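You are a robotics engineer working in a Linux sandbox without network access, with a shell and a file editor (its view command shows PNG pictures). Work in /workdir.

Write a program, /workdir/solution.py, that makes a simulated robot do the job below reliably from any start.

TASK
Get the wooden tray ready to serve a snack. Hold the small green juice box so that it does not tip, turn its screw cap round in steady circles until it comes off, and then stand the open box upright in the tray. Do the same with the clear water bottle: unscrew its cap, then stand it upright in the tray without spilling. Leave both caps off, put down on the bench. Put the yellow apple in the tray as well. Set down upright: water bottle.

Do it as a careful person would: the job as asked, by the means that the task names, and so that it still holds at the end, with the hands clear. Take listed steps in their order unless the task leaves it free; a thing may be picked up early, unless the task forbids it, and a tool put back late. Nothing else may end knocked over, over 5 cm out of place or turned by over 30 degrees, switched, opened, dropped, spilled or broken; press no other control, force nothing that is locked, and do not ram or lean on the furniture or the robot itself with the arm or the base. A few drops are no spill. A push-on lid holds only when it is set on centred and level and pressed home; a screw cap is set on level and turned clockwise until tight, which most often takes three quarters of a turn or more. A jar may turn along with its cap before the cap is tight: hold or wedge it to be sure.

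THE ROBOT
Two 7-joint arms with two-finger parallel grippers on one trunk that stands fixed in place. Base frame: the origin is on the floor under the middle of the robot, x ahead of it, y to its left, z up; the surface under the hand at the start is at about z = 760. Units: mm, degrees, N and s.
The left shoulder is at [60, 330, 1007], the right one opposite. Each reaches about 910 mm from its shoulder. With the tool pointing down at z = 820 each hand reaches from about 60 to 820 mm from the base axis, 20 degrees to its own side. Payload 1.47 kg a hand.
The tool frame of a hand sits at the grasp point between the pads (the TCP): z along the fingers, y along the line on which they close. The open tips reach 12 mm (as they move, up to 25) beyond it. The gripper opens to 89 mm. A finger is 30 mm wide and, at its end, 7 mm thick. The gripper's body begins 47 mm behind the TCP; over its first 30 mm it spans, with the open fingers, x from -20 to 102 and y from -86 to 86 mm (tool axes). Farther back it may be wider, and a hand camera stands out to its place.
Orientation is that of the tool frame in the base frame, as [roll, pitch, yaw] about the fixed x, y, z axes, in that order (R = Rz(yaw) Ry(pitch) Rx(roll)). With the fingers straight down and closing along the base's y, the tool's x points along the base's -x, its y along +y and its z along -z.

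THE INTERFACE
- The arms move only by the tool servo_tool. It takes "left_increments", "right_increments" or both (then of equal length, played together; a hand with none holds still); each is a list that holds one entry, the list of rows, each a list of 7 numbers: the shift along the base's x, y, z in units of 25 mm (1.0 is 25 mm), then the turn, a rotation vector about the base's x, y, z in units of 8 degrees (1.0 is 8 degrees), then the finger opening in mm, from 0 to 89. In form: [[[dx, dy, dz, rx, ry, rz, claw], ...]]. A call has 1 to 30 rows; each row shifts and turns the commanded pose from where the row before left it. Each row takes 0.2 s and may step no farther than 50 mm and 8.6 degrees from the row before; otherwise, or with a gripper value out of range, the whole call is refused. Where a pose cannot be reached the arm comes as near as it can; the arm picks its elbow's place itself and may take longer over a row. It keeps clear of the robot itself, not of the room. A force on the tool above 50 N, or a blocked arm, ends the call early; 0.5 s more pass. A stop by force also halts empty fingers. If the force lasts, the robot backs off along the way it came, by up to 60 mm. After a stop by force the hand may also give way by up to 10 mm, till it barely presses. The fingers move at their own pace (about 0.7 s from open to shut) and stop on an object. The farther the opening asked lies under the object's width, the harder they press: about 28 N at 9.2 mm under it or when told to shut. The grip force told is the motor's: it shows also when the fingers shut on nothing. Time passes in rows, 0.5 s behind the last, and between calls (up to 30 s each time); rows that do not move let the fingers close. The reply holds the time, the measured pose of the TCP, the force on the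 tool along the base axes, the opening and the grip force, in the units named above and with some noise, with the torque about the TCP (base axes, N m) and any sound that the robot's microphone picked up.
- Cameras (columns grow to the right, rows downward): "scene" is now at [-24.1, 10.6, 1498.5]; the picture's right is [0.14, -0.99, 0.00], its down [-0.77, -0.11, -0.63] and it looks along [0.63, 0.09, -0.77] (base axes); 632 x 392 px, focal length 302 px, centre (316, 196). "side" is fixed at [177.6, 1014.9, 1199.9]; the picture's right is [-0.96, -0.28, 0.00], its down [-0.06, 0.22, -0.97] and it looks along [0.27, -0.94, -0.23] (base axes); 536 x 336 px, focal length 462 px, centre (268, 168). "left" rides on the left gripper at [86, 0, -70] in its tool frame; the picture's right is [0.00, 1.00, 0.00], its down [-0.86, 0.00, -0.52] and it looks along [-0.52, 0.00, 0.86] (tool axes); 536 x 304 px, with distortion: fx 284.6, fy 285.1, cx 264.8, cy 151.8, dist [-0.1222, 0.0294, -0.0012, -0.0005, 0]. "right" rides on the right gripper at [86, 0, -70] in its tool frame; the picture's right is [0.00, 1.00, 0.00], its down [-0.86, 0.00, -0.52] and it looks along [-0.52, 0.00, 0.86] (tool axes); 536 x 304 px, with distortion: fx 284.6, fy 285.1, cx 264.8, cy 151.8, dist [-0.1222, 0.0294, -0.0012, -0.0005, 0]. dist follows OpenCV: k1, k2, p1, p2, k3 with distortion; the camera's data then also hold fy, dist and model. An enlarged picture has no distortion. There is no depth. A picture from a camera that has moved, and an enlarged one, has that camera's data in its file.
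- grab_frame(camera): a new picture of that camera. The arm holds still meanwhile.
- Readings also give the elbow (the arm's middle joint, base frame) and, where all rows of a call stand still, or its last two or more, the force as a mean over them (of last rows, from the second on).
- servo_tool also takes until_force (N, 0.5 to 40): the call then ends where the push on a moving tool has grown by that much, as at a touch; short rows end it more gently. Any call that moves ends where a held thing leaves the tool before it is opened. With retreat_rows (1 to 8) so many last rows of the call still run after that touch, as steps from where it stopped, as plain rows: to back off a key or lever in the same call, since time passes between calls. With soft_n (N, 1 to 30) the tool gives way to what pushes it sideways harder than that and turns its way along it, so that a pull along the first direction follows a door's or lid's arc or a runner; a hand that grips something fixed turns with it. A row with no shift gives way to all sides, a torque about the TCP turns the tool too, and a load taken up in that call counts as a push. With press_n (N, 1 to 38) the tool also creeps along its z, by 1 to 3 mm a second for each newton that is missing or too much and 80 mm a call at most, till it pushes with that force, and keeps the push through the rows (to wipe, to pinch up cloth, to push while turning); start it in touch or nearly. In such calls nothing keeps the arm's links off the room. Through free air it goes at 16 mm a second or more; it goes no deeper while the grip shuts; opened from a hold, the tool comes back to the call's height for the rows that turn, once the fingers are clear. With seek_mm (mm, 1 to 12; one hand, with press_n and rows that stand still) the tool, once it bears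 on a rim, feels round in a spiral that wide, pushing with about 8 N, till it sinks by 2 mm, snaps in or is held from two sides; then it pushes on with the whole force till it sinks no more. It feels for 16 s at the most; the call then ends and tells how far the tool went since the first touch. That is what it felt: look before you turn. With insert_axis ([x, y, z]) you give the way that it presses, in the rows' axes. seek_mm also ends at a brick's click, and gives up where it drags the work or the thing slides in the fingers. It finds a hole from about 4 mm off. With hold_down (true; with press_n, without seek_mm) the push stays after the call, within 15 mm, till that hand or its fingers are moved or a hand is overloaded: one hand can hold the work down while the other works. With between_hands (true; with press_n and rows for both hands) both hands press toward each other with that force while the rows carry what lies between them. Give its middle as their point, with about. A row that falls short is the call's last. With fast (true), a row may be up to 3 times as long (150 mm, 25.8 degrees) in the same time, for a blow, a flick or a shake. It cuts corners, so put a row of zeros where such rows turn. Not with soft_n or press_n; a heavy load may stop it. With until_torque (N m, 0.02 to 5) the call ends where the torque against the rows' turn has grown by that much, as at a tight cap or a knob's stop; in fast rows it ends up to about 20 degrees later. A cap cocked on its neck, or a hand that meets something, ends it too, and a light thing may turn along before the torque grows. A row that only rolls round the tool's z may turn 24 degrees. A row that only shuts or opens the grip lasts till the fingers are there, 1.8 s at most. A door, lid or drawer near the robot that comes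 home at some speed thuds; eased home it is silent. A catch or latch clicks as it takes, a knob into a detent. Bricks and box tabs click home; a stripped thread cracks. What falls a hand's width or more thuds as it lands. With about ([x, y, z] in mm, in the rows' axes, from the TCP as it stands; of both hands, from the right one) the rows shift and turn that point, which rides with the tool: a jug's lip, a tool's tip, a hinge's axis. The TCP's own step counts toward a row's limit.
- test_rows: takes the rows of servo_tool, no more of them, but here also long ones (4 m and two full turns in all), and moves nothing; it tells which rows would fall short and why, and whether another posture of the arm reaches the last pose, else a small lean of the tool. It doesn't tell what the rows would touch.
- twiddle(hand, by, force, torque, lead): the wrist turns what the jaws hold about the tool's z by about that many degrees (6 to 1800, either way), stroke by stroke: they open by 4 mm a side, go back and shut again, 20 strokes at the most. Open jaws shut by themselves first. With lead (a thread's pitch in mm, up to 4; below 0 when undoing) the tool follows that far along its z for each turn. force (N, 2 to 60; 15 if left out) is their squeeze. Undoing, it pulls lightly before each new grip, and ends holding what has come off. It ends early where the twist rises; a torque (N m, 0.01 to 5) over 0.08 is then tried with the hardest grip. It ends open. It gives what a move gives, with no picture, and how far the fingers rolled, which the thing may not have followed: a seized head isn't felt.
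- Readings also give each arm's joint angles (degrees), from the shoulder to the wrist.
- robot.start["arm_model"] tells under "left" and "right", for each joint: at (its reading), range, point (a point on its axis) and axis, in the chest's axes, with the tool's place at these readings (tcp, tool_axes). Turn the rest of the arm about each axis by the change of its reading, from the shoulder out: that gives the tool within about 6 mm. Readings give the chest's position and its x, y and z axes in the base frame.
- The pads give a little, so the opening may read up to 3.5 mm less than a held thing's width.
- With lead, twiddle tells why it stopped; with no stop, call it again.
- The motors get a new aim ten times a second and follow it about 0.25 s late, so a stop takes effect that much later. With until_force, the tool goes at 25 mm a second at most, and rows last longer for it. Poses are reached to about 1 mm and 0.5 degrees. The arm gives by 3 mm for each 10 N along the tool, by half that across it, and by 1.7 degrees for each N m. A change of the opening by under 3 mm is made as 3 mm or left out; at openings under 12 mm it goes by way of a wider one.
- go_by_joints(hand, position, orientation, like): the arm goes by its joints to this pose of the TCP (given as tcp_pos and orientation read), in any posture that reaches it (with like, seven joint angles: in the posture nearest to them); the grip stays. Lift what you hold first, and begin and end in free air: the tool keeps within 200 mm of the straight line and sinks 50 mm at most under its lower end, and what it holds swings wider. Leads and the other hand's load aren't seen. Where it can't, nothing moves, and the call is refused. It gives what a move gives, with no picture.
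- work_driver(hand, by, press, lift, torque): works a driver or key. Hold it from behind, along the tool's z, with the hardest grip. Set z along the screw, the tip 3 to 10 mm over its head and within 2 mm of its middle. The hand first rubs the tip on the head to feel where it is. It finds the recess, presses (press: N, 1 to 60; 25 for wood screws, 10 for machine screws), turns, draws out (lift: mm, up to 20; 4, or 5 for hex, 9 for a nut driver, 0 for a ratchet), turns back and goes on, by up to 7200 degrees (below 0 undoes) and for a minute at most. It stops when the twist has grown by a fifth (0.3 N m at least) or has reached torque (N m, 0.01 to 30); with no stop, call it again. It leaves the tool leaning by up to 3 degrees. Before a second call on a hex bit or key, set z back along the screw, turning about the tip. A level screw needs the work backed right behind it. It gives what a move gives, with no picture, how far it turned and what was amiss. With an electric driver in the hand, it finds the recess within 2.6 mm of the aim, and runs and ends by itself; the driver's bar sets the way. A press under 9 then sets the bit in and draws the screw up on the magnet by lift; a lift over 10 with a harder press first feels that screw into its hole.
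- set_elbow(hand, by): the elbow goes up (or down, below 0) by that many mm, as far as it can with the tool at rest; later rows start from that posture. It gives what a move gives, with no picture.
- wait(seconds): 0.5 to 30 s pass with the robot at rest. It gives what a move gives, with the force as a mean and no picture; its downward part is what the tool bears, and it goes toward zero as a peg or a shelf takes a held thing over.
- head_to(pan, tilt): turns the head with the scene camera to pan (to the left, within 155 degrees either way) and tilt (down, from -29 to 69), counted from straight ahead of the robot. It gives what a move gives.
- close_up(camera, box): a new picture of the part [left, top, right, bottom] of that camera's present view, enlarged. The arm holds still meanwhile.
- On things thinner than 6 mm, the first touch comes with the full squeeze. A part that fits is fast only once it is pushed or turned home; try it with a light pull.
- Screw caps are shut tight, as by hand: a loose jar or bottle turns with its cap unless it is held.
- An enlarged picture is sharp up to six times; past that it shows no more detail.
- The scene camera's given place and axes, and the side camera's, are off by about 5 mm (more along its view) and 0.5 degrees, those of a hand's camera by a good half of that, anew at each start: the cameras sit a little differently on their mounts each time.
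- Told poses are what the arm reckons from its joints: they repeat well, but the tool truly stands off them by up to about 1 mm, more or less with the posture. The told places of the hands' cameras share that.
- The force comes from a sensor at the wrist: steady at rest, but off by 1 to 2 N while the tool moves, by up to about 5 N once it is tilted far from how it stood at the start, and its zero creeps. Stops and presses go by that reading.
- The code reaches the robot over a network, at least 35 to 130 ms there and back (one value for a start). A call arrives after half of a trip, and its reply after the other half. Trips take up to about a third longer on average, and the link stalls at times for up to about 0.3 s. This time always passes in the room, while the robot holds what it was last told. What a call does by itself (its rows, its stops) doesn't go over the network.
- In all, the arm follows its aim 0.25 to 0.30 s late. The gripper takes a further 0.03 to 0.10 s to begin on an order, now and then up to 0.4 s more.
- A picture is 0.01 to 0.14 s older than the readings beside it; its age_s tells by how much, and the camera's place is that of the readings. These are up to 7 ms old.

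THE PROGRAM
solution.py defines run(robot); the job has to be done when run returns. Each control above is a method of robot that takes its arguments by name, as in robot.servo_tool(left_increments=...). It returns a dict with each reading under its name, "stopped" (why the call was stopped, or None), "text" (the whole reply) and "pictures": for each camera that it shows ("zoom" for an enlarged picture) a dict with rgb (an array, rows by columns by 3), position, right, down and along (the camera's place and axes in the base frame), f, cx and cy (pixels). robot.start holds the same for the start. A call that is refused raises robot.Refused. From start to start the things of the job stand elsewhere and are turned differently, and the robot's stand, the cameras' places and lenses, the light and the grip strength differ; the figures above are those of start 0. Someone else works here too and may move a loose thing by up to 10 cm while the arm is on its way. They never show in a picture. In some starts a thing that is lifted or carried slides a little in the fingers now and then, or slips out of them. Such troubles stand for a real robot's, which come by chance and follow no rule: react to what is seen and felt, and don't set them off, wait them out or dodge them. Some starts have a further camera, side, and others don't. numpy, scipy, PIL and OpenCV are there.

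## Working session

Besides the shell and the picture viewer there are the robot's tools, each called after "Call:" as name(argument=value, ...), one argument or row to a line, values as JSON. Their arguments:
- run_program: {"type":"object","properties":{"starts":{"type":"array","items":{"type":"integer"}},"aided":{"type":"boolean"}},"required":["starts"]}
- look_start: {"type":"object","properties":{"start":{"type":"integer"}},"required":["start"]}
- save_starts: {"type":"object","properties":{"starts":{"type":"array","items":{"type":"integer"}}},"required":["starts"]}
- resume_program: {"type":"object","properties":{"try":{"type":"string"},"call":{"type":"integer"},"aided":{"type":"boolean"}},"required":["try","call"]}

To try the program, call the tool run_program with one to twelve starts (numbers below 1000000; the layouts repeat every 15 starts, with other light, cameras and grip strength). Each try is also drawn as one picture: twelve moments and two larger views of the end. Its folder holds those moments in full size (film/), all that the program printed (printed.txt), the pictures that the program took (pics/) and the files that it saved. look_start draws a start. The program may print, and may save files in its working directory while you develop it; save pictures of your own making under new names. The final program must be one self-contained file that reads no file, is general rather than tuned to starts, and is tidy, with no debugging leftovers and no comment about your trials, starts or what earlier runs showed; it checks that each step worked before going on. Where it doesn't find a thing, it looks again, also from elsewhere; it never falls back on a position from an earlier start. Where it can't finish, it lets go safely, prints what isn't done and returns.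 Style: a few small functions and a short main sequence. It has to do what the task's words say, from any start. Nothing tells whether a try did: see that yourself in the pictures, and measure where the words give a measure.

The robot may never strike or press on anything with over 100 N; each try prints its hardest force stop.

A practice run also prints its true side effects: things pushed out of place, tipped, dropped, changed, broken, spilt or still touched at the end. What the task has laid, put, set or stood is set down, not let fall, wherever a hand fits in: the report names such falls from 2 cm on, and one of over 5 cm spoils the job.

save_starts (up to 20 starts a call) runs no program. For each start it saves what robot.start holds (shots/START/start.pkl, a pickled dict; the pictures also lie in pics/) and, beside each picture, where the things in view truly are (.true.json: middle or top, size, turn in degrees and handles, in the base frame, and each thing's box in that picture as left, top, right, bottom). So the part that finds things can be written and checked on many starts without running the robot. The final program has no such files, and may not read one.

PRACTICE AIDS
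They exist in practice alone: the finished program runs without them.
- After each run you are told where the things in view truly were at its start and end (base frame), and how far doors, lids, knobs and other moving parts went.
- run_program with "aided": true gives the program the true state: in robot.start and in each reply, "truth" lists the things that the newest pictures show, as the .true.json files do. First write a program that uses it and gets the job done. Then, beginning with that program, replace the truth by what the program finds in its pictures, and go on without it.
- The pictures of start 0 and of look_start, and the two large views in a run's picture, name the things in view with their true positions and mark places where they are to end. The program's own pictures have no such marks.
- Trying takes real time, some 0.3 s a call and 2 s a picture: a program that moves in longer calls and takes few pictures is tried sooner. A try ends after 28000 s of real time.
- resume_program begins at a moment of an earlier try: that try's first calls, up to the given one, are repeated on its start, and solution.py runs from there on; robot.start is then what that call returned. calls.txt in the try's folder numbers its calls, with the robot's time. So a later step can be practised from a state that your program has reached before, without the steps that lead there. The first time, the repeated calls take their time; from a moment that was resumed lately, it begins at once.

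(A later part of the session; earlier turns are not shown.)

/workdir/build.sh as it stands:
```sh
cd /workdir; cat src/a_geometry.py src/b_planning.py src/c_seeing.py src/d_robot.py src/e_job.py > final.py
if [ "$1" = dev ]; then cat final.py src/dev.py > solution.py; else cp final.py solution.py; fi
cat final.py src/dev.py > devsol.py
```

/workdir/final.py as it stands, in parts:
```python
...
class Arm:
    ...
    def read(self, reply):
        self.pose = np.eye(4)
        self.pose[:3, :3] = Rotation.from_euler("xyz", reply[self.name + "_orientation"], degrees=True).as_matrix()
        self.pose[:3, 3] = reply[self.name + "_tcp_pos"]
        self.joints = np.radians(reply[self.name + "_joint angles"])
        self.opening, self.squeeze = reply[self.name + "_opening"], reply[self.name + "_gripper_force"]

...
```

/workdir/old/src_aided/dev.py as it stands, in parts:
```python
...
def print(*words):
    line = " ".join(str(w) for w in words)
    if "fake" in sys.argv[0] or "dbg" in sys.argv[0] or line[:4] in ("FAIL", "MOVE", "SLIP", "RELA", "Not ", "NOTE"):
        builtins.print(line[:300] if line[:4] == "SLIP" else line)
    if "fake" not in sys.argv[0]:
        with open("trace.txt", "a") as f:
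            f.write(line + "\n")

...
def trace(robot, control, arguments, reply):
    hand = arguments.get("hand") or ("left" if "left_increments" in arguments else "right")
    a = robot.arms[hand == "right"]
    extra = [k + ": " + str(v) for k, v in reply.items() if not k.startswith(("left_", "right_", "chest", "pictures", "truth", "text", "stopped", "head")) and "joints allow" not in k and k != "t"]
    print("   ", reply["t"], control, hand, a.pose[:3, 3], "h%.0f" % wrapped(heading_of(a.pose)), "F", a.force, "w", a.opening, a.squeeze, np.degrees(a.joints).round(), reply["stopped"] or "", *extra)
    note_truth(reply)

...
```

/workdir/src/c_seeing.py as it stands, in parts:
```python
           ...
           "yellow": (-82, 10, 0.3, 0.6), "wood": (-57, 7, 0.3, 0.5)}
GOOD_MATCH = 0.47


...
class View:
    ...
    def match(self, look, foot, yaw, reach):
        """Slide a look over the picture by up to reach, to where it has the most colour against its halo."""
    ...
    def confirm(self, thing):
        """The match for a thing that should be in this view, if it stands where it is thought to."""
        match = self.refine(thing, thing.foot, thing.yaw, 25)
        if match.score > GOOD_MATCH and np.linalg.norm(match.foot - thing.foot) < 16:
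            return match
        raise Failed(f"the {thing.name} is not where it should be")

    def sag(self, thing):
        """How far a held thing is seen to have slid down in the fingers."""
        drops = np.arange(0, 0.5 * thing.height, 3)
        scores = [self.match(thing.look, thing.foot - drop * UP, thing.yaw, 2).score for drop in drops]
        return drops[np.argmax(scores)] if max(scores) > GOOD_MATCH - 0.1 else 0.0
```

```bash
cd /workdir; python3 - <<'E'
s=open('src/c_seeing.py').read()
s=s.replace("GOOD_MATCH = 0.47\n","FAIR_MATCH, GOOD_MATCH = 0.36, 0.48\n")
s=s.replace("if match.score > GOOD_MATCH and np.linalg","if match.score > FAIR_MATCH and np.linalg")
s=s.replace("max(scores) > GOOD_MATCH - 0.1","max(scores) > FAIR_MATCH")
open('src/c_seeing.py','w').write(s)
E
sh build.sh dev
```

```text
(no output)
```

Call:
run_program(
  starts=[17,20,24,26],
  aided=true,
)

```text
start 17: the program ran to its end; ended at 812 s after 377 calls; force stops 0; side effects: none; picture: runs/011_start17/film.png
truly, at the start (base frame, mm): juice box middle [371.0, 193.0, 819.0], turned 82.0 degrees; tray top [736.0, 176.0, 772.0], turned -176.0 degrees; water bottle middle [407.0, 341.0, 866.0], turned -17.0 degrees; apple middle [314.0, -154.0, 793.0], turned -158.0 degrees; lid middle [407.0, 341.0, 970.0], turned -17.0 degrees; lid middle [371.0, 193.0, 876.0], turned 82.0 degrees
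truly, at the end (base frame, mm): juice box middle [827.0, 252.0, 831.0], turned 87.0 degrees; tray top [736.0, 176.0, 772.0], turned -176.0 degrees; water bottle middle [797.0, 106.0, 878.0], turned -54.0 degrees; apple middle [682.0, 138.0, 805.0], turned -117.0 degrees; scalloped lunch box front skirt middle [420.0, -815.0, 1010.0], turned to 89.3 degrees (shut 0.0, open 90.0)
truly, parts that move: scalloped lunch box front skirt turns from 0 (shut) to 90 (open) degrees: 89.3 at the start, 89.3 to 89.3 on the way, 89.3 at the end; sixth folded box blank right back flap turns from 0 (shut) to 90 (open) degrees: -0.3 at the start, -0.3 to -0.3 on the way, -0.3 at the end; fourth folded box blank left back flap turns from 0 (shut) to 90 (open) degrees: 0.5 at the start, 0.5 to 0.5 on the way, 0.5 at the end; seventh folded box blank right back flap turns from 0 (shut) to 90 (open) degrees: -0.1 at the start, -0.1 to -0.1 on the way, -0.1 at the end; first folded box blank right back flap turns from 0 (shut) to 90 (open) degrees: 0 at the start, 0 to 0 on the way, 0 at the end; sixth folded box blank right skirt turns from 0 (shut) to 90 (open) degrees: 0.2 at the start, 0.2 to 0.2 on the way, 0.2 at the end; fourth folded box blank left skirt turns from 0 (shut) to 90 (open) degrees: -0.2 at the start, -0.2 to -0.2 on the way, -0.2 at the end; seventh folded box blank right skirt turns from 0 (shut) to 90 (open) degrees: 0 at the start, 0 to 0 on the way, 0 at the end
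FAIL serve the water bottle has slipped
FAIL serve the water bottle has slipped

start 20: the program ran to its end; ended at 597 s after 276 calls; force stops 0; side effects: none; picture: runs/011_start20/film.png
truly, at the start (base frame, mm): juice box middle [299.0, -16.0, 819.0], turned -105.0 degrees; tray top [739.0, 199.0, 772.0], turned -179.0 degrees; water bottle middle [369.0, 117.0, 866.0], turned -178.0 degrees; apple middle [408.0, -235.0, 793.0], turned -178.0 degrees; lid middle [369.0, 117.0, 970.0], turned -178.0 degrees; lid middle [299.0, -16.0, 876.0], turned -105.0 degrees
truly, at the end (base frame, mm): juice box middle [647.0, 271.0, 832.0], turned -77.0 degrees; tray top [739.0, 199.0, 772.0], turned -179.0 degrees; water bottle middle [616.0, 128.0, 879.0], turned 142.0 degrees; apple middle [795.0, 169.0, 805.0], turned -92.0 degrees; scalloped lunch box right lid flap middle [329.0, -813.0, 996.0], turned to 89.3 degrees (shut 0.0, open 90.0); scalloped lunch box front skirt middle [420.0, -815.0, 1010.0], turned to 89.3 degrees (shut 0.0, open 90.0); scalloped lunch box right skirt middle [326.0, -788.0, 926.0], turned to 89.3 degrees (shut 0.0, open 90.0)
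truly, parts that move: scalloped lunch box right lid flap turns from 0 (shut) to 90 (open) degrees: 89.3 at the start, 89.3 to 89.3 on the way, 89.3 at the end; scalloped lunch box front skirt turns from 0 (shut) to 90 (open) degrees: 89.3 at the start, 89.3 to 89.3 on the way, 89.3 at the end; scalloped lunch box right skirt turns from 0 (shut) to 90 (open) degrees: 89.3 at the start, 89.3 to 89.3 on the way, 89.3 at the end; box blank right back flap turns from 0 (shut) to 90 (open) degrees: 0 at the start, 0 to 0 on the way, 0 at the end; sixth folded box blank right back flap turns from 0 (shut) to 90 (open) degrees: -0.3 at the start, -0.3 to -0.3 on the way, -0.3 at the end; fourth folded box blank left back flap turns from 0 (shut) to 90 (open) degrees: 0.5 at the start, 0.5 to 0.5 on the way, 0.5 at the end; seventh folded box blank right back flap turns from 0 (shut) to 90 (open) degrees: -0.1 at the start, -0.1 to -0.1 on the way, -0.1 at the end; sixth folded box blank right skirt turns from 0 (shut) to 90 (open) degrees: 0.2 at the start, 0.2 to 0.2 on the way, 0.2 at the end

start 24: the program ran to its end; ended at 644 s after 308 calls; force stops 0; side effects: none; picture: runs/011_start24/film.png
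truly, at the start (base frame, mm): juice box middle [302.0, -17.0, 819.0], turned 138.0 degrees; tray top [818.0, 49.0, 772.0], turned 115.0 degrees; water bottle middle [420.0, 304.0, 866.0], turned 149.0 degrees; apple middle [359.0, -195.0, 793.0], turned -167.0 degrees; lid middle [420.0, 304.0, 970.0], turned 149.0 degrees; lid middle [302.0, -17.0, 876.0], turned 138.0 degrees
truly, at the end (base frame, mm): juice box middle [852.0, 158.0, 831.0], turned 106.0 degrees; tray top [818.0, 49.0, 772.0], turned 115.0 degrees; water bottle middle [861.0, 40.0, 878.0], turned 89.0 degrees; apple middle [740.0, 151.0, 805.0], turned -144.0 degrees
truly, parts that move: sixth folded box blank right back flap turns from 0 (shut) to 90 (open) degrees: -0.3 at the start, -0.3 to -0.3 on the way, -0.3 at the end; fourth folded box blank left back flap turns from 0 (shut) to 90 (open) degrees: 0.5 at the start, 0.5 to 0.5 on the way, 0.5 at the end; seventh folded box blank right back flap turns from 0 (shut) to 90 (open) degrees: -0.1 at the start, -0.1 to -0.1 on the way, -0.1 at the end; first folded box blank right back flap turns from 0 (shut) to 90 (open) degrees: 0 at the start, 0 to 0 on the way, 0 at the end; sixth folded box blank right skirt turns from 0 (shut) to 90 (open) degrees: 0.2 at the start, 0.2 to 0.2 on the way, 0.2 at the end; fourth folded box blank left skirt turns from 0 (shut) to 90 (open) degrees: -0.2 at the start, -0.2 to -0.2 on the way, -0.2 at the end; seventh folded box blank right skirt turns from 0 (shut) to 90 (open) degrees: 0 at the start, 0 to 0 on the way, 0 at the end; first folded box blank right skirt turns from 0 (shut) to 90 (open) degrees: 0 at the start, 0 to 0 on the way, 0 at the end
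FAIL uncap go_by_joints was refused: it found no way there; nothing moved

start 26: the program ran to its end; ended at 564 s after 270 calls; force stops 0; side effects: none; picture: runs/011_start26/film.png
truly, at the start (base frame, mm): juice box middle [440.0, -86.0, 819.0], turned -25.0 degrees; tray top [671.0, 153.0, 772.0], turned 0.0 degrees; water bottle middle [369.0, 111.0, 866.0], turned -3.0 degrees; apple middle [394.0, -178.0, 793.0], turned -126.0 degrees; lid middle [369.0, 111.0, 970.0], turned -3.0 degrees; lid middle [440.0, -86.0, 876.0], turned -25.0 degrees
truly, at the end (base frame, mm): juice box middle [807.0, 192.0, 832.0], turned 85.0 degrees; tray top [671.0, 153.0, 772.0], turned 0.0 degrees; water bottle middle [542.0, 227.0, 878.0], turned -3.0 degrees; apple middle [619.0, 116.0, 805.0], turned -126.0 degrees
truly, parts that move: scalloped lunch box front wall turns from 0 (shut) to 90 (open) degrees: 89.3 at the start, 89.3 to 89.3 on the way, 89.3 at the end; scalloped lunch box left front flap turns from 0 (shut) to 90 (open) degrees: 89.7 at the start, 89.7 to 89.7 on the way, 89.7 at the end; scalloped lunch box right front flap turns from 0 (shut) to 90 (open) degrees: 89.7 at the start, 89.7 to 89.7 on the way, 89.7 at the end; scalloped lunch box left wall turns from 0 (shut) to 90 (open) degrees: 89.3 at the start, 89.3 to 89.3 on the way, 89.3 at the end; scalloped lunch box right wall turns from 0 (shut) to 90 (open) degrees: 89.3 at the start, 89.3 to 89.3 on the way, 89.3 at the end; scalloped lunch box left back flap turns from 0 (shut) to 90 (open) degrees: 89.7 at the start, 89.7 to 89.7 on the way, 89.7 at the end; box blank right skirt turns from 0 (shut) to 90 (open) degrees: 148.2 at the start, 148.2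 to 148.2 on the way, 148.2 at the end; box blank right wall turns from 0 (shut) to 90 (open) degrees: 0.1 at the start, 0.1 to 0.1 on the way, 0.1 at the end
```

```bash
cd /workdir; cat > tools/brief.py <<'E'
"""Short summary of the traces of runs."""
import sys,re,numpy as np
for f in sys.argv[1:]:
    L=open(f+'/trace.txt').read().splitlines(); out=[]
    conf=[(float(re.search(r' (-?\d\.\d\d) ',l)[1]),l.strip()) for l in L if l.strip().startswith('confirm')]
    stand=[(float(re.search(r' (-?\d\.\d\d)( |$)',l)[1]),l.strip()) for l in L if l.strip().startswith('stand')]
    err=[(np.hypot(*map(float,m[1].split())),l.strip()) for l in L if l.strip().startswith(('confirm','stand')) and (m:=re.search(r'err \[(.*?)\]',l))]
    sag=[round(float(l.split()[-1])) for l in L if l.strip().startswith('sag')]
    gain=[round(float(re.search(r'tray (-?\d\.\d\d)',l)[1])-float(l.split()[-1]),2) for l in L if l.strip().startswith('check_tray tray')]
    takes=' '.join(l.split()[1][0]+l.split("('")[-1][0].upper()+l.split()[-1][:-1] for l in L if l.startswith('take'))
    force=max((np.linalg.norm(np.array(m[1].split(),float)),l.split()[0]) for l in L if (m:=re.search(r' F \[(.*?)\]',l)))
    print(f[5:],takes,'| conf',min(conf)[1][8:30],'| stand',min(stand)[0],min(stand)[1].split()[1],'| sag',max(sag or [0]),'| gain',max(gain or [0]),'| F %.0f@%s'%force,'| pics',sum('picture' in l for l in L), ('| err %.0f %s'%(max(err)[0],max(err)[1][:24]) if err else ''))
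    for l in L:
        if l.startswith('FAIL'): print('     ',l[:170])
E
python3 tools/brief.py runs/011_*; grep -n -B22 -A12 "FAIL" runs/011_start17/trace.txt | grep -v "scan\|go_by" | cut -c1-170 | head -90
```

```text
011_start17 jL109 jR48 jL-7 wR54 wL21 wL20 wL18 aL48 | conf water bottle 0.51 [ 0. | stand 0.68 juice | sag 15 | gain 0.02 | F 4@650.2 | pics 101 | err 4 confirm water bottle 0.7
      FAIL serve the water bottle has slipped
      FAIL serve the water bottle has slipped
011_start20 jL79 jR31 jL-17 wR56 aL-3 | conf water bottle 0.56 [-2. | stand 0.71 tray | sag 3 | gain 0.01 | F 3@513.0 | pics 78 | err 18 stand juice box [663.3 2
011_start24 jR101 jR48 jL5 wR55 wR55 wL-9 aL22 | conf water bottle 0.56 [-3. | stand 0.59 water | sag 12 | gain 0.03 | F 6@495.9 | pics 85 | err 9 confirm water bottle 0.6
      FAIL uncap go_by_joints was refused: it found no way there; nothing moved
011_start26 jR69 jL21 jL1 wR55 aR55 | conf juice box 0.49 [ 1.1 - | stand 0.68 tray | sag 3 | gain 0.01 | F 3@324.4 | pics 78 | err 6 stand tray [677.1 153.2 
370-      confirm water bottle 0.52 [-1.8 -1.7] err [-1.7  0.7] 
371-    484.8 servo_tool left [406.5 278.7 920.9] h90 F [ 0.2 -0.4 -0.6] w 85.6 0.0 [ 78.  28. -39. 123. -40.  96. 145.] 
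372-    picture 57 left take
373-      confirm water bottle 0.64 [-2.2 -2.1] err [-2.1  0.2] 
374-    489.2 servo_tool left [404.7 342.5 871.5] h90 F [ 0.3 -0.5 -0.3] w 85.6 0.1 [ 74.  31. -40. 132. -44.  84. 150.] 
375-    491.3 servo_tool left [405.  342.4 871.7] h90 F [ 0.4 -0.9 -0.3] w 56.0 13.2 [ 74.  31. -40. 132. -44.  84. 150.] 
376-        TRUE water bottle [406. 341. 866.] -> [405. 342. 867.] -15.0 0
377-    492.4 wait left [404.9 342.5 871.7] h90 F [ 0.5 -0.8 -0.5] w 56.0 13.7 [ 74.  31. -40. 132. -44.  84. 150.] 
378-    picture 58 left take
379-carry water bottle (2, array([872.2, 112.9, 883.7]))
380-    495.6 servo_tool left [404.9 342.8 891.4] h90 F [ 0.2 -0.5 -2.9] w 56.4 11.7 [ 75.  27. -41. 132. -46.  86. 149.] 
381-        TRUE water bottle [405. 342. 867.] -> [405. 341. 880.] -15.0 6
382-    picture 59 left carry
383-      sag water bottle 12.0
384-    498.2 servo_tool left [404.5 342.8 968. ] h90 F [ 0.2 -0.5 -2.7] w 56.4 11.3 [ 79.  14. -44. 132. -52.  98. 144.] 
385-        TRUE water bottle [405. 341. 880.] -> [405. 341. 957.] -15.0 6
386-    picture 60 left carry
387-      sag water bottle 12.0
388-    502.1 servo_tool left [638.8 228.5 967.6] h50 F [-0.1 -1.1 -2.6] w 56.4 11.7 [ 68.  31. -42. 113. -77.  64. 135.] 
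389-        TRUE water bottle [405. 341. 956.] -> [638. 227. 956.] -55.0 6
390-    picture 61 left carry
391-      sag water bottle 15.0
392:FAIL serve the water bottle has slipped
393-    508.8 servo_tool left [405.5 342.1 891.3] h90 F [ 0.3 -0.5 -2.6] w 56.4 11.1 [ 75.  28. -41. 132. -45.  86. 148.] 
394-        TRUE water bottle [638. 227. 956.] -> [406. 341. 880.] -15.0 6
395-    509.9 servo_tool left [404.3 342.4 883.8] h90 F [ 0.4 -0.7 -2.8] w 56.4 11.6 [ 75.  29. -41. 132. -45.  85. 149.] 
396-        TRUE water bottle [406. 341. 880.] -> [405. 341. 872.] -15.0 6
397-    511.5 servo_tool left [404.3 342.7 879.9] h90 F [ 0.  -0.2 -0.6] w 56.4 11.6 [ 74.  30. -41. 132. -44.  85. 149.] stopped in row 5 (left hand): the force on the t
398-        TRUE water bottle [405. 341. 872.] -> [405. 341. 868.] -15.0 6
399-    512.9 servo_tool left [404.5 342.7 879.9] h90 F [ 0.2 -0.5 -0.6] w 86.0 0.1 [ 75.  29. -41. 132. -45.  84. 150.] 
400-        TRUE water bottle [405. 341. 868.] -> [405. 352. 866.] -15.0 0
401-    515.0 servo_tool left [403.4 277.9 929.1] h90 F [ 0.1 -0.5 -0.7] w 86.0 0.1 [ 79.  26. -39. 124. -42.  96. 145.] 
402-    516.8 servo_tool left [ 403.8  278.5 1054.3] h90 F [ 0.4 -0.8 -0.8] w 86.0 0.2 [ 83.   9. -41. 120. -51. 113. 137.] 
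--
434-    picture 64 left take
435-      confirm water bottle 0.51 [ 0.8 -0.8] err [-1.5  0.7] 
436-    566.4 servo_tool left [402.7 289.5 988.1] h90 F [-0.1 -0.6 -0.2] w 86.0 0.1 [ 76.  16. -36. 124. -48. 105. 142.] 
437-    picture 65 left take
438-      confirm water bottle 0.53 [ 0.6 -0.8] err [-1.6  0.7] 
439-    569.9 servo_tool left [403.1 289.2 920.9] h90 F [ 0.4 -0.6 -0.3] w 86.0 0.0 [ 73.  25. -34. 125. -43.  96. 147.] 
440-    picture 66 left take
441-      confirm water bottle 0.64 [ 0. -1.] err [-2.2  0.5] 
442-    574.3 servo_tool left [402.7 353.2 871.7] h90 F [-0.1 -0.9 -0.4] w 86.0 0.0 [ 68.  28. -35. 133. -47.  85. 152.] 
443-    576.4 servo_tool left [402.9 353.1 871.7] h90 F [ 0.1 -1.  -0.3] w 56.0 13.4 [ 68.  28. -35. 133. -47.  85. 152.] 
444-        TRUE water bottle [405. 352. 866.] -> [403. 353. 867.] -14.0 1
445-    577.5 wait left [402.9 353.1 871.7] h90 F [ 0.2 -1.3 -0.3] w 56.0 13.2 [ 68.  28. -35. 133. -47.  85. 152.] 
446-    picture 67 left take
447-carry water bottle (2, array([871.4, 112.9, 883.7]))
448-    580.0 servo_tool left [403.2 353.1 892. ] h90 F [ 0.2 -0.7 -2.7] w 56.0 13.6 [ 69.  24. -36. 133. -49.  87. 151.] 
449-        TRUE water bottle [403. 353. 867.] -> [403. 353. 887.] -14.0 0
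450-    picture 68 left carry
451-      sag water bottle 3.0
452-    582.5 servo_tool left [402.6 353.  967.6] h90 F [ 0.1 -0.4 -2.7] w 56.0 12.9 [ 72.  11. -38. 134. -54.  99. 146.] 
453-        TRUE water bottle [403. 353. 887.] -> [403. 352. 954.] -15.0 5
454-    picture 69 left carry
455-      sag water bottle 15.0
456:FAIL serve the water bottle has slipped
457-    584.8 servo_tool left [403.3 353.  892.5] h90 F [ 0.5 -0.7 -2.8] w 56.0 12.8 [ 70.  24. -38. 134. -48.  87. 150.] 
458-        TRUE water bottle [403. 353. 954.] -> [404. 352. 879.] -15.0 5
459-    586.0 servo_tool left [402.2 353.2 883.3] h90 F [ 0.  -0.7 -2.8] w 56.0 12.7 [ 70.  26. -37. 134. -48.  86. 151.] 
460-        TRUE water bottle [404. 352. 879.] -> [402. 352. 870.] -14.0 5
461-    587.2 servo_tool left [401.8 353.4 881.9] h90 F [ 0.  -0.5 -0.5] w 56.0 12.7 [ 70.  26. -37. 134. -48.  86. 151.] stopped in row 3 (left hand): the force on the t
462-        TRUE water bottle [402. 352. 870.] -> [402. 353. 868.] -14.0 5
463-    588.6 servo_tool left [401.8 353.4 881.9] h90 F [ 0.  -0.7 -0.4] w 86.0 0.1 [ 70.  26. -37. 134. -48.  86. 151.] 
464-        TRUE water bottle [402. 353. 868.] -> [402. 361. 866.] -15.0 0
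465-    590.6 servo_tool left [401.6 288.9 931.6] h90 F [-0.1 -0.6 -0.5] w 86.0 0.1 [ 74.  23. -34. 126. -44.  98. 146.] 
466-    592.5 servo_tool left [ 402.   289.2 1055.3] h90 F [ 0.  -0.7 -0.5] w 86.0 0.1 [ 77.   7. -35. 122. -52. 114. 137.] 
```

```bash
cd /workdir; grep -n -B8 -A6 "FAIL" runs/011_start24/trace.txt | cut -c1-200; grep -n -i -B2 -A1 "refus" runs/011_start24/calls.txt | cut -c1-400
```

```text
259-    picture 41 left look_down
260-      scan juice cap 0.79 [392.5 440.8 760. ] err [5.5 0.8]
261-      scan water bottle 0.84 [425.6 303.5 760. ] err [ 5.6 -0.5]
262-  stand water bottle [425.6 303.5 760. ] 0 0.84 err [ 5.6 -0.5]
263-    298.6 go_by_joints left [ 340.3  460.1 1230.4] h-50 F [ 1.9  0.  -1.2] w 69.9 0.0 [ -0. -44. -40. 121.  33.  88. -83.] 
264-  plan_hold water bottle 1.8s [('right', 55), ('right', 55), ('right', 54), ('right', 53), ('right', 49), ('right', 45)]
265-take water bottle ('right', 55)
266-    302.1 go_by_joints right [ 464.7 -212.  1251.6] h85 F [ 0.8 -0.3 -2. ] w 69.6 0.1 [  -6.  -14.  -12.  118.   78.  100. -110.] 
267:FAIL uncap go_by_joints was refused: it found no way there; nothing moved
268-    304.0 go_by_joints right [ 339.9 -459.5 1230.4] h50 F [ 0.3  0.2 -1.7] w 69.6 0.0 [ -45.  -29.  -16.  118.   51.  106. -100.] 
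269-uncap water bottle
270-survey water bottle
271-    307.1 go_by_joints right [ 466.7 -196.4 1069.6] h68 F [ 0.1 -0.5  0.2] w 69.6 0.0 [ 14.  -0.  -9. 102.  24.  93. -62.] 
272-    309.0 go_by_joints right [ 407.2  270.9 1105.1] h60 F [ 0.3 -0.4 -0.9] w 69.6 0.0 [ 70.  21. -13.  80.   6.  49.  -4.] 
273-    picture 42 right look_down
```

View /workdir/runs/011_start26/film.png

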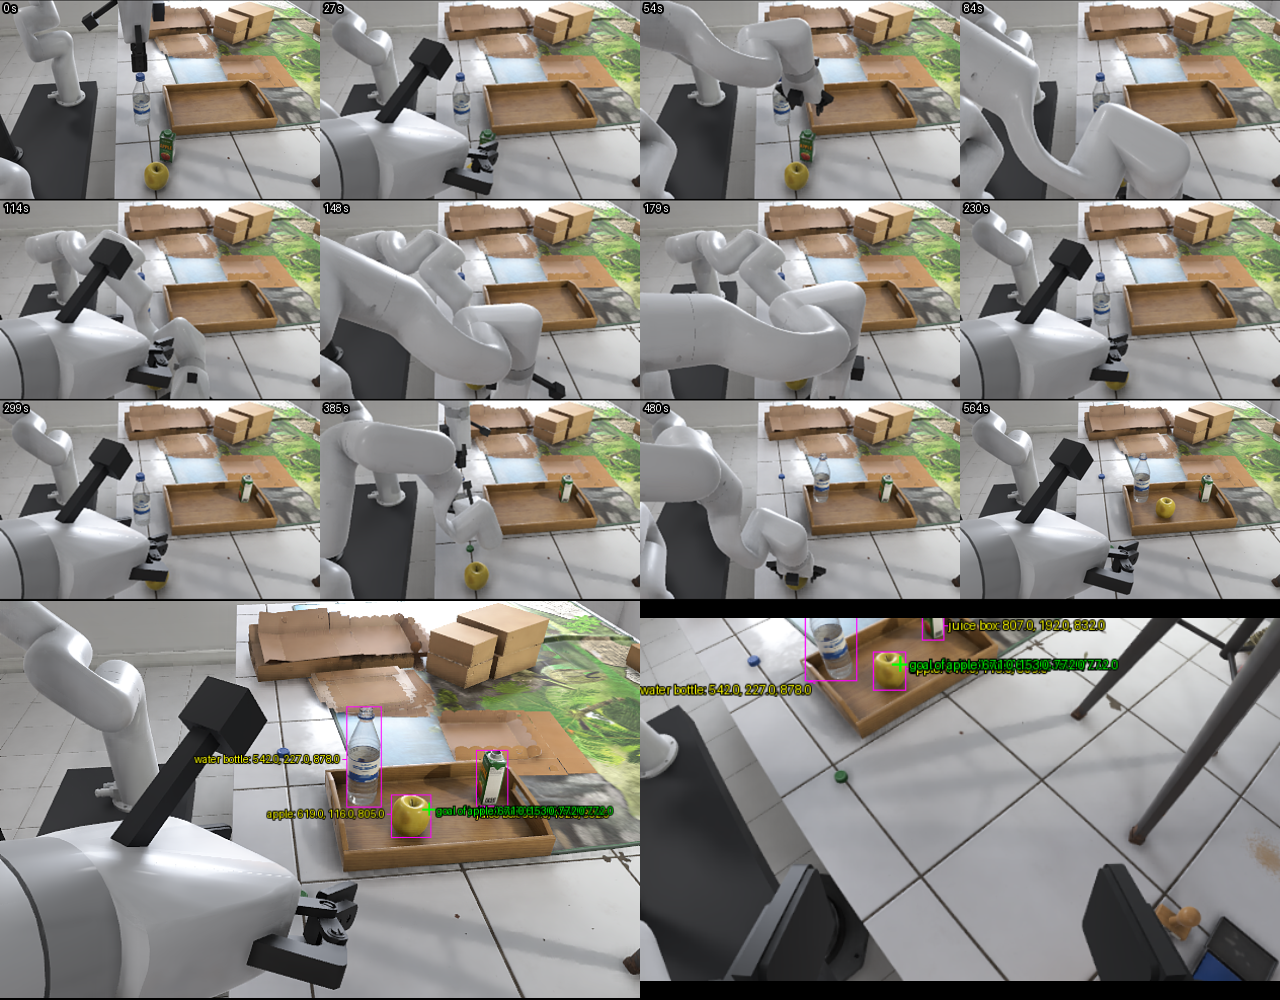

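```bash
cd /workdir && cat build.sh && wc -l src/*.py && cat src/a_geometry.py src/b_planning.py
```

```text
cd /workdir; cat src/a_geometry.py src/b_planning.py src/c_seeing.py src/d_robot.py src/e_job.py > final.py
if [ "$1" = dev ]; then cat final.py src/dev.py > solution.py; else cp final.py solution.py; fi
cat final.py src/dev.py > devsol.py
  266 src/a_geometry.py
  122 src/b_planning.py
  113 src/c_seeing.py
  118 src/d_robot.py
   94 src/dev.py
  383 src/e_job.py
 1096 total
"""Uncap a juice box and a water bottle, and put them into a tray together with an apple.

Lengths are in mm and angles in degrees, in the robot's base frame; only joints are in radians.
"""
from dataclasses import dataclass, replace
from itertools import cycle, islice, product
from typing import NamedTuple

import cv2
import numpy as np
from scipy.spatial.transform import Rotation

BENCH = 760.0
TRAY_FLOOR = BENCH + 12
TRAY_RIM = BENCH + 66
TRAY_HALF = np.array([200.0, 140.0])
FREE_AIR = BENCH + 295
UP = np.array([0.0, 0.0, 1.0])
RANDOM = np.random.default_rng(1)


class Failed(Exception):
    """A step did not work."""


# ---------------------------------------------------------------- the things

COLOURED, EITHER, BARE = 1, 2, 3


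class Look(NamedTuple):
    """How a thing shows: convex parts, the lowest first, that have its colour, may have it, or are bare of it."""
    colour: str
    level: float
    halo: float
    parts: list


@dataclass(eq=False)
class Thing:
    """What is known of a thing: its shape, how to grip it and, once it has been seen, where it stands."""
    name: str
    look: Look
    radius: float
    height: float
    widths: tuple
    squeeze: float = 7.0
    grip_height: float = 26.0
    pitches: tuple = (90,)
    hold_height: float = None
    cap: "Thing" = None
    open_look: Look = None
    foot: np.ndarray = None
    yaw: float = 0.0

    @property
    def oblong(self):
        return len(self.widths) > 1

    @property
    def opening(self):
        return min(max(self.widths) + 22, 89)


def rings(*profile):
    return np.array([direction(angle) * radius + UP * z for radius, z in profile for angle in range(0, 360, 10)])


def slab(x, y, *heights):
    return np.array(list(product((-x, x), (-y, y), heights)), float)


def make_cap(name, colour, radius, height):
    look = Look(colour, height, 4, [(COLOURED, rings((radius, 0), (radius, height)))])
    return Thing(name, look, radius, height, (2 * radius,))


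def make_box():
    carton = [(EITHER, slab(23.5, 17, 0, 105)), (COLOURED, slab(23.5, 17, 101, 105)),
              (BARE, rings((16.5, 106), (15.5, 109)))]
    capped = Look("green", 105, 4, carton + [(COLOURED, rings((13, 110), (13, 121)))])
    return Thing("juice box", capped, 31, 121, (38, 48), squeeze=5.5, grip_height=88, pitches=(90, 70, 50),
                 hold_height=58, cap=make_cap("juice cap", "green", 13.5, 11), open_look=Look("green", 105, 4, carton))


def make_bottle():
    capped = Look("blue", 208, 4, [(COLOURED, rings((16, 198), (16, 216)))])
    collar = Look("blue lines", 200, 4, [(COLOURED, rings((16, 198), (16, 202))), (BARE, rings((14, 202)))])
    return Thing("water bottle", capped, 32, 216, (64,), squeeze=10.5, grip_height=112, pitches=(8,),
                 hold_height=112, cap=make_cap("bottle cap", "blue", 16, 13), open_look=collar)


def make_apple():
    look = Look("yellow", 36, 6, [(COLOURED, rings((20, 3), (32, 17), (37, 36), (35, 52), (20, 64)))])
    return Thing("apple", look, 38, 66, (75,), squeeze=6, grip_height=35, pitches=(90, 70, 50))


def make_tray():
    look = Look("wood", 48, 14, [(COLOURED, slab(*TRAY_HALF - 1, 0, 48)), (EITHER, slab(*TRAY_HALF - 30, 30))])
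    return Thing("tray", look, 244, 66, tuple(2 * TRAY_HALF))


# ---------------------------------------------------------------- poses

def direction(heading):
    return np.array([np.cos(np.radians(heading)), np.sin(np.radians(heading)), 0.0])


def bearing(vector):
    return np.degrees(np.arctan2(vector[1], vector[0]))


def wrapped(angle, period=360):
    return (angle + period / 2) % period - period / 2


def tool_pose(point, heading, pitch):
    """The fingers point along heading, pitch degrees below level, with the camera side up."""
    c, s = np.cos(np.radians(pitch)), np.sin(np.radians(pitch))
    x, z = direction(heading) * s + UP * c, direction(heading) * c - UP * s
    pose = np.eye(4)
    pose[:3] = np.c_[x, np.cross(z, x), z, point]
    return pose


def heading_of(pose):
    return bearing(pose[:3, 1]) + 90


def moved(pose, back=0.0, up=0.0, by=0.0):
    out = pose.copy()
    out[:3, 3] += UP * up - pose[:3, 2] * back + by
    return out


def raised(pose, height):
    return moved(pose, up=max(0.0, height - pose[2, 3]))


def way_out(grip):
    """The poses by which open fingers leave a grip for free air."""
    near = moved(grip, back=65, up=40)
    return [near, raised(near, FREE_AIR)]


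def spin(turn):
    c, s = np.cos(np.radians(turn)), np.sin(np.radians(turn))
    return np.array([[c, -s, 0], [s, c, 0], [0, 0, 1]])


def carried(pose, foot, new_foot, turn):
    """The tool's pose once it has taken a thing from foot to new_foot and turned it about the vertical."""
    out = pose.copy()
    out[:3, :3], out[:3, 3] = spin(turn) @ pose[:3, :3], new_foot + spin(turn) @ (pose[:3, 3] - foot)
    return out


def difference(start, end):
    """The shift and the rotation vector from one pose to another."""
    turn = Rotation.from_matrix(end[..., :3, :3] @ np.swapaxes(start[..., :3, :3], -1, -2))
    return end[..., :3, 3] - start[..., :3, 3], turn.as_rotvec(degrees=True)


def along_routes(routes):
    """Go through many routes of poses at once in small steps, giving one pose a route at each step."""
    for leg in range(1, routes.shape[1]):
        start = routes[:, leg - 1]
        shift, turn = difference(start, routes[:, leg])
        count = int(max(np.abs(shift).max() / 25, np.abs(turn).max() / 6)) + 1
        for part in np.arange(1, count + 1) / count:
            poses = start.copy()
            poses[:, :3, :3] = Rotation.from_rotvec(turn * part, degrees=True).as_matrix() @ start[:, :3, :3]
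            poses[:, :3, 3] += shift * part
            yield poses


def placed(poses, points):
    """Points of the tool frame in the base frame."""
    return points @ np.swapaxes(poses[..., :3, :3], -1, -2) + poses[..., None, :3, 3]


# ---------------------------------------------------------------- the arms

def gripper_balls(opening):
    """Rows of x, y, z and radius: balls that cover the wrist, the gripper and its camera, in the tool frame."""
    half = opening / 2
    balls = [(0, 0, z, 42) for z in (-270, -235, -200, -165)] + [(60, 0, -105, 12)]
    for side in (-1, 1):
        balls += [(0, 20 * side, -125, 40), (0, 22 * side, -85, 36), (-45, 10 * side, -92, 16),
                  (-45, 10 * side, -112, 16), (92, 12 * side, -79, 19), (0, (half + 3) * side, 5, 16),
                  (0, (half + 8) * side, -25, 16), (0, (half * 0.7 + 42) * side, -62, 15)]
    return np.array(balls, float)


class Arm:
    """The latest readings of one arm, and a model of it."""

    def __init__(self, start, name):
        model = start["arm_model"][name]
        self.name, self.side = name, 1 if name == "left" else -1
        self.load, self.way_back = None, []
        self.read(start)
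        self.asked = self.opening
        self.model_joints, self.model_pose = np.radians(model["at"]), self.pose
        self.low, self.high = np.radians(model["range"]).T
        point = self.points = np.array(model["point"]) + start["chest position"]
        axis = self.axes = np.array(model["axis"]) / np.linalg.norm(model["axis"], axis=1)[:, None]
        self.skew = np.array([np.cross(np.eye(3), a) for a in axis])
        forearm = axis[4] * np.sign(axis[4] @ (point[4] - point[3]))
        balls = [(1, point[1] + (point[2] - point[1]) * t, 65) for t in (0.45, 0.75, 1)]
        balls += [(2, point[3] + axis[3] * t, 60) for t in (-45, 45)]
        balls += [(3, point[4] - forearm * t, 55) for t in (330, 280, 230, 180, 130)]
        balls += [(4, point[4] - forearm * 70 - axis[5] * 50, 45), (4, point[4] - axis[5] * 55, 50),
                  (5, point[4] + axis[5] * 15, 48)]
        self.ball_links, self.ball_points, self.ball_radii = (np.array(column) for column in zip(*balls))

    def read(self, reply):
        self.pose = np.eye(4)
        self.pose[:3, :3] = Rotation.from_euler("xyz", reply[self.name + "_orientation"], degrees=True).as_matrix()
        self.pose[:3, 3] = reply[self.name + "_tcp_pos"]
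        self.joints = np.radians(reply[self.name + "_joint angles"])
        self.opening, self.squeeze = reply[self.name + "_opening"], reply[self.name + "_gripper_force"]

    def holds(self, thing):
        return self.squeeze > 2 and min(thing.widths) - thing.squeeze - 4 < self.opening < max(thing.widths) + 4

    def links(self, joints):
        """How each link is displaced from where the model has it."""
        angle = (joints - self.model_joints)[..., None, None]
        turn = np.eye(3) + np.sin(angle) * self.skew + (1 - np.cos(angle)) * (self.skew @ self.skew)
        out = np.zeros(joints.shape + (4, 4))
        out[..., :3, :3], out[..., 3, 3] = turn, 1
        out[..., :3, 3] = self.points - (turn @ self.points[..., None])[..., 0]
        for j in range(1, 7):
            out[..., j, :, :] = out[..., j - 1, :, :] @ out[..., j, :, :]
        return out

    def forward(self, joints):
        return self.links(joints)[..., 6, :, :] @ self.model_pose

    def balls(self, joints, opening):
        """Centres and radii of balls that cover the arm and then the gripper."""
        links, gripper = self.links(joints), gripper_balls(opening)
        arm = placed(links[..., self.ball_links, :, :], self.ball_points[:, None])[..., 0, :]
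        hand = placed(links[..., 6, :, :] @ self.model_pose, gripper[:, :3])
        return np.concatenate([arm, hand], -2), np.r_[self.ball_radii, gripper[:, 3]]

    def reaches(self, poses):
        return np.linalg.norm(placed(poses, -247 * UP[None])[:, 0] - self.points[0], axis=1) < 710

    def solve(self, joints, goals, rounds):
        """Take each posture to its goal pose by the least joint motion; also gives the misses in mm."""
        for _ in range(rounds):
            links = self.links(joints)
            tool = links[:, 6] @ self.model_pose
            axes = (links[..., :3, :3] @ self.axes[..., None])[..., 0]
            levers = tool[:, None, :3, 3] - placed(links, self.points[:, None])[..., 0, :]
            rates = np.concatenate([np.cross(axes, levers) / 300, axes], -1)
            shift, turn = difference(tool, goals)
            error = np.c_[shift / 300, np.radians(turn)]
            damped = np.swapaxes(rates, 1, 2) @ rates + 1e-3 * np.eye(6)
            change = (rates @ np.linalg.solve(damped, error[..., None]))[..., 0]
            change *= np.minimum(1, 0.4 / (np.abs(change).max(1, keepdims=True) + 1e-9))
            joints = np.clip(joints + change, self.low, self.high)
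        return joints, np.linalg.norm(error, axis=1) * 300


# ---------------------------------------------------------------- planning

def post_gap(points, foot, radius, height):
    """The distance of points from an upright cylinder."""
    out = np.linalg.norm(points[..., :2] - foot[:2], axis=-1) - radius
    over = points[..., 2] - foot[2] - height
    return np.hypot(np.maximum(out, 0), np.maximum(over, 0)) + np.minimum(np.maximum(out, over), 0)


def tray_depth(points, tray):
    """How far points lie inside the tray's outline."""
    return (TRAY_HALF - np.abs((points - tray.foot) @ spin(tray.yaw)[:, :2])).min(-1)


def room_gap(points, things):
    """The distance of points from the things, and from the cluttered sides and far right of the bench."""
    x, y, z = np.moveaxis(points, -1, 0)
    gaps = [np.max([560 - np.abs(y), z - BENCH - 240, 190 - x], 0), np.maximum(640 - x, y + 170)]
    for thing in things:
        if thing.foot is None:
            gaps.append(np.maximum(220 - x, z - BENCH - thing.height))
        elif thing.name == "tray":
            beside = np.maximum(np.abs(tray_depth(points, thing) - 8) - 8, 0)
            gaps.append(np.hypot(beside, np.maximum(z - TRAY_RIM, 0)))
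        else:
            gaps.append(post_gap(points, thing.foot, thing.radius, thing.height))
    return np.min(gaps, 0)


@dataclass
class Plan:
    arm: Arm
    route: np.ndarray
    index: int
    first: np.ndarray
    last: np.ndarray
    score: float


class Planner:
    """Finds postures and routes for one arm among the things and beside the other arm."""

    def __init__(self, arm, things, other_balls, opening, load=None):
        self.arm, self.things, self.other_balls, self.opening, self.load = arm, things, other_balls, opening, load

    def room(self, joints):
        """The least room that each posture has; under zero it will not do."""
        arm, (theirs, their_radii) = self.arm, self.other_balls
        centres, radii = arm.balls(joints, self.opening)
        gripper = np.arange(len(radii)) >= len(arm.ball_radii) + 4
        outer = centres[..., 10:, :]
        things = np.minimum(room_gap(centres, self.things), centres[..., 2] - BENCH + 40 * gripper) - radii
        mast = post_gap(centres, np.array([-50.0, 0, 0]), np.where(np.arange(len(radii)) < 10, 75, 125), 1600) - radii
        column = post_gap(outer, arm.points[0], 65, 60) - radii[10:]
        other_column = post_gap(centres, arm.points[0] * [1, -1, 1], 85, 90) - radii
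        upper_arm = distances(outer, centres[..., :3, :]) - radii[10:, None] - 60
        other = distances(centres, theirs) - radii[:, None] - their_radii + 45 * np.outer(gripper, gripper)
        limits = np.degrees(np.minimum(joints - arm.low, arm.high - joints))
        return np.min([things.min(-1) - 8, mast.min(-1), column.min(-1), other_column.min(-1),
                       upper_arm.min((-1, -2)), other.min((-1, -2)) - 20, 2 * (limits.min(-1) - 6)], 0)

    def passable(self, routes):
        """The indices of the routes on which the gripper and its load touch nothing."""
        balls = gripper_balls(self.opening)
        if self.load is not None:
            balls = np.r_[balls, self.load]
        gaps = [(room_gap(placed(poses, balls[:, :3]), self.things) - balls[:, 3]).min(1)
                for poses in along_routes(routes)] or [np.full(len(routes), np.inf)]
        return np.flatnonzero(np.min(gaps, 0) > 8)

    def play(self, routes, index, first, costs, slack=0.0):
        """The plans, best first, that result from starting the indexed routes in the given postures."""
        joints, room = first, self.room(first) + slack
        used, column = np.unique(index, return_inverse=True)
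        for poses in along_routes(routes[used]):
            keep = room > 0
            index, column, first, joints, room = index[keep], column[keep], first[keep], joints[keep], room[keep]
            if not keep.any():
                return []
            after, miss = self.arm.solve(joints, poses[column], 3)
            haste = np.degrees(np.abs(after - joints).max(1))
            joints, room = after, np.min([room, self.room(after) + slack, 5 * (15 - haste), 100 * (1 - miss)], 0)
        score = np.minimum(room, 35) - np.array(costs)[index] - np.abs(first - self.arm.joints).sum(1)
        return [Plan(self.arm, routes[index[i]], index[i], first[i], joints[i], score[i])
                for i in np.argsort(-score) if room[i] > 0]

    def from_posture(self, joints, routes, costs):
        index = self.passable(routes)
        slack = max(0.0, 4 - self.room(joints[None])[0])
        return self.play(routes, index, np.tile(joints, (len(index), 1)), costs, slack) if len(index) else []

    def from_any_posture(self, routes, costs, tries=3000):
        arm, routes = self.arm, np.array(routes)
        index = self.passable(routes) if len(routes) else []
        if not len(index):
            return []
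        each = int(np.clip(tries / len(index), 12, 200))
        index = np.repeat(index, each)
        first = RANDOM.uniform(arm.low, arm.high, (len(index), 7)) * [0.6, 0.6, 0.6, 1, 1, 1, 1]
        first[::each] = arm.joints
        first, miss = arm.solve(first, routes[index, 0], 25)
        good = (miss < 0.5) & (np.abs(first[:, [0, 2]]).max(1) < 2.0)
        return self.play(routes, index[good], first[good], costs) if good.any() else []

    def detour(self, goal):
        """A posture by way of which the joints reach the goal posture through free air, or None."""
        arm, spread = self.arm, np.linspace(0, 0.9, 300)
        via = np.clip((arm.joints + goal) / 2 + spread[:, None] * RANDOM.normal(size=(300, 7)), arm.low, arm.high)
        part = np.linspace(0, 1, 13)[1:, None, None]
        paths = np.concatenate([arm.joints + (via - arm.joints) * part, via + (goal - via) * part])
        centres, radii = arm.balls(paths, self.opening)
        lowest = (centres[..., 2] - radii)[..., 10:].min((0, -1))
        room, ends = self.room(paths).min(0), min(self.room(np.array([arm.joints, goal])).min(), 40)
        best = np.argmax(np.minimum(room, ends) + np.minimum(lowest - BENCH - 240, 0) / 4 - 20 * spread)
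        return via[best] if room[best] > min(ends - 5, 0) else None


def distances(these, those):
    squares = (these ** 2).sum(-1)[..., None] + (those ** 2).sum(-1)[..., None, :]
    return np.sqrt(np.maximum(squares - 2 * these @ np.swapaxes(those, -1, -2), 0))
```

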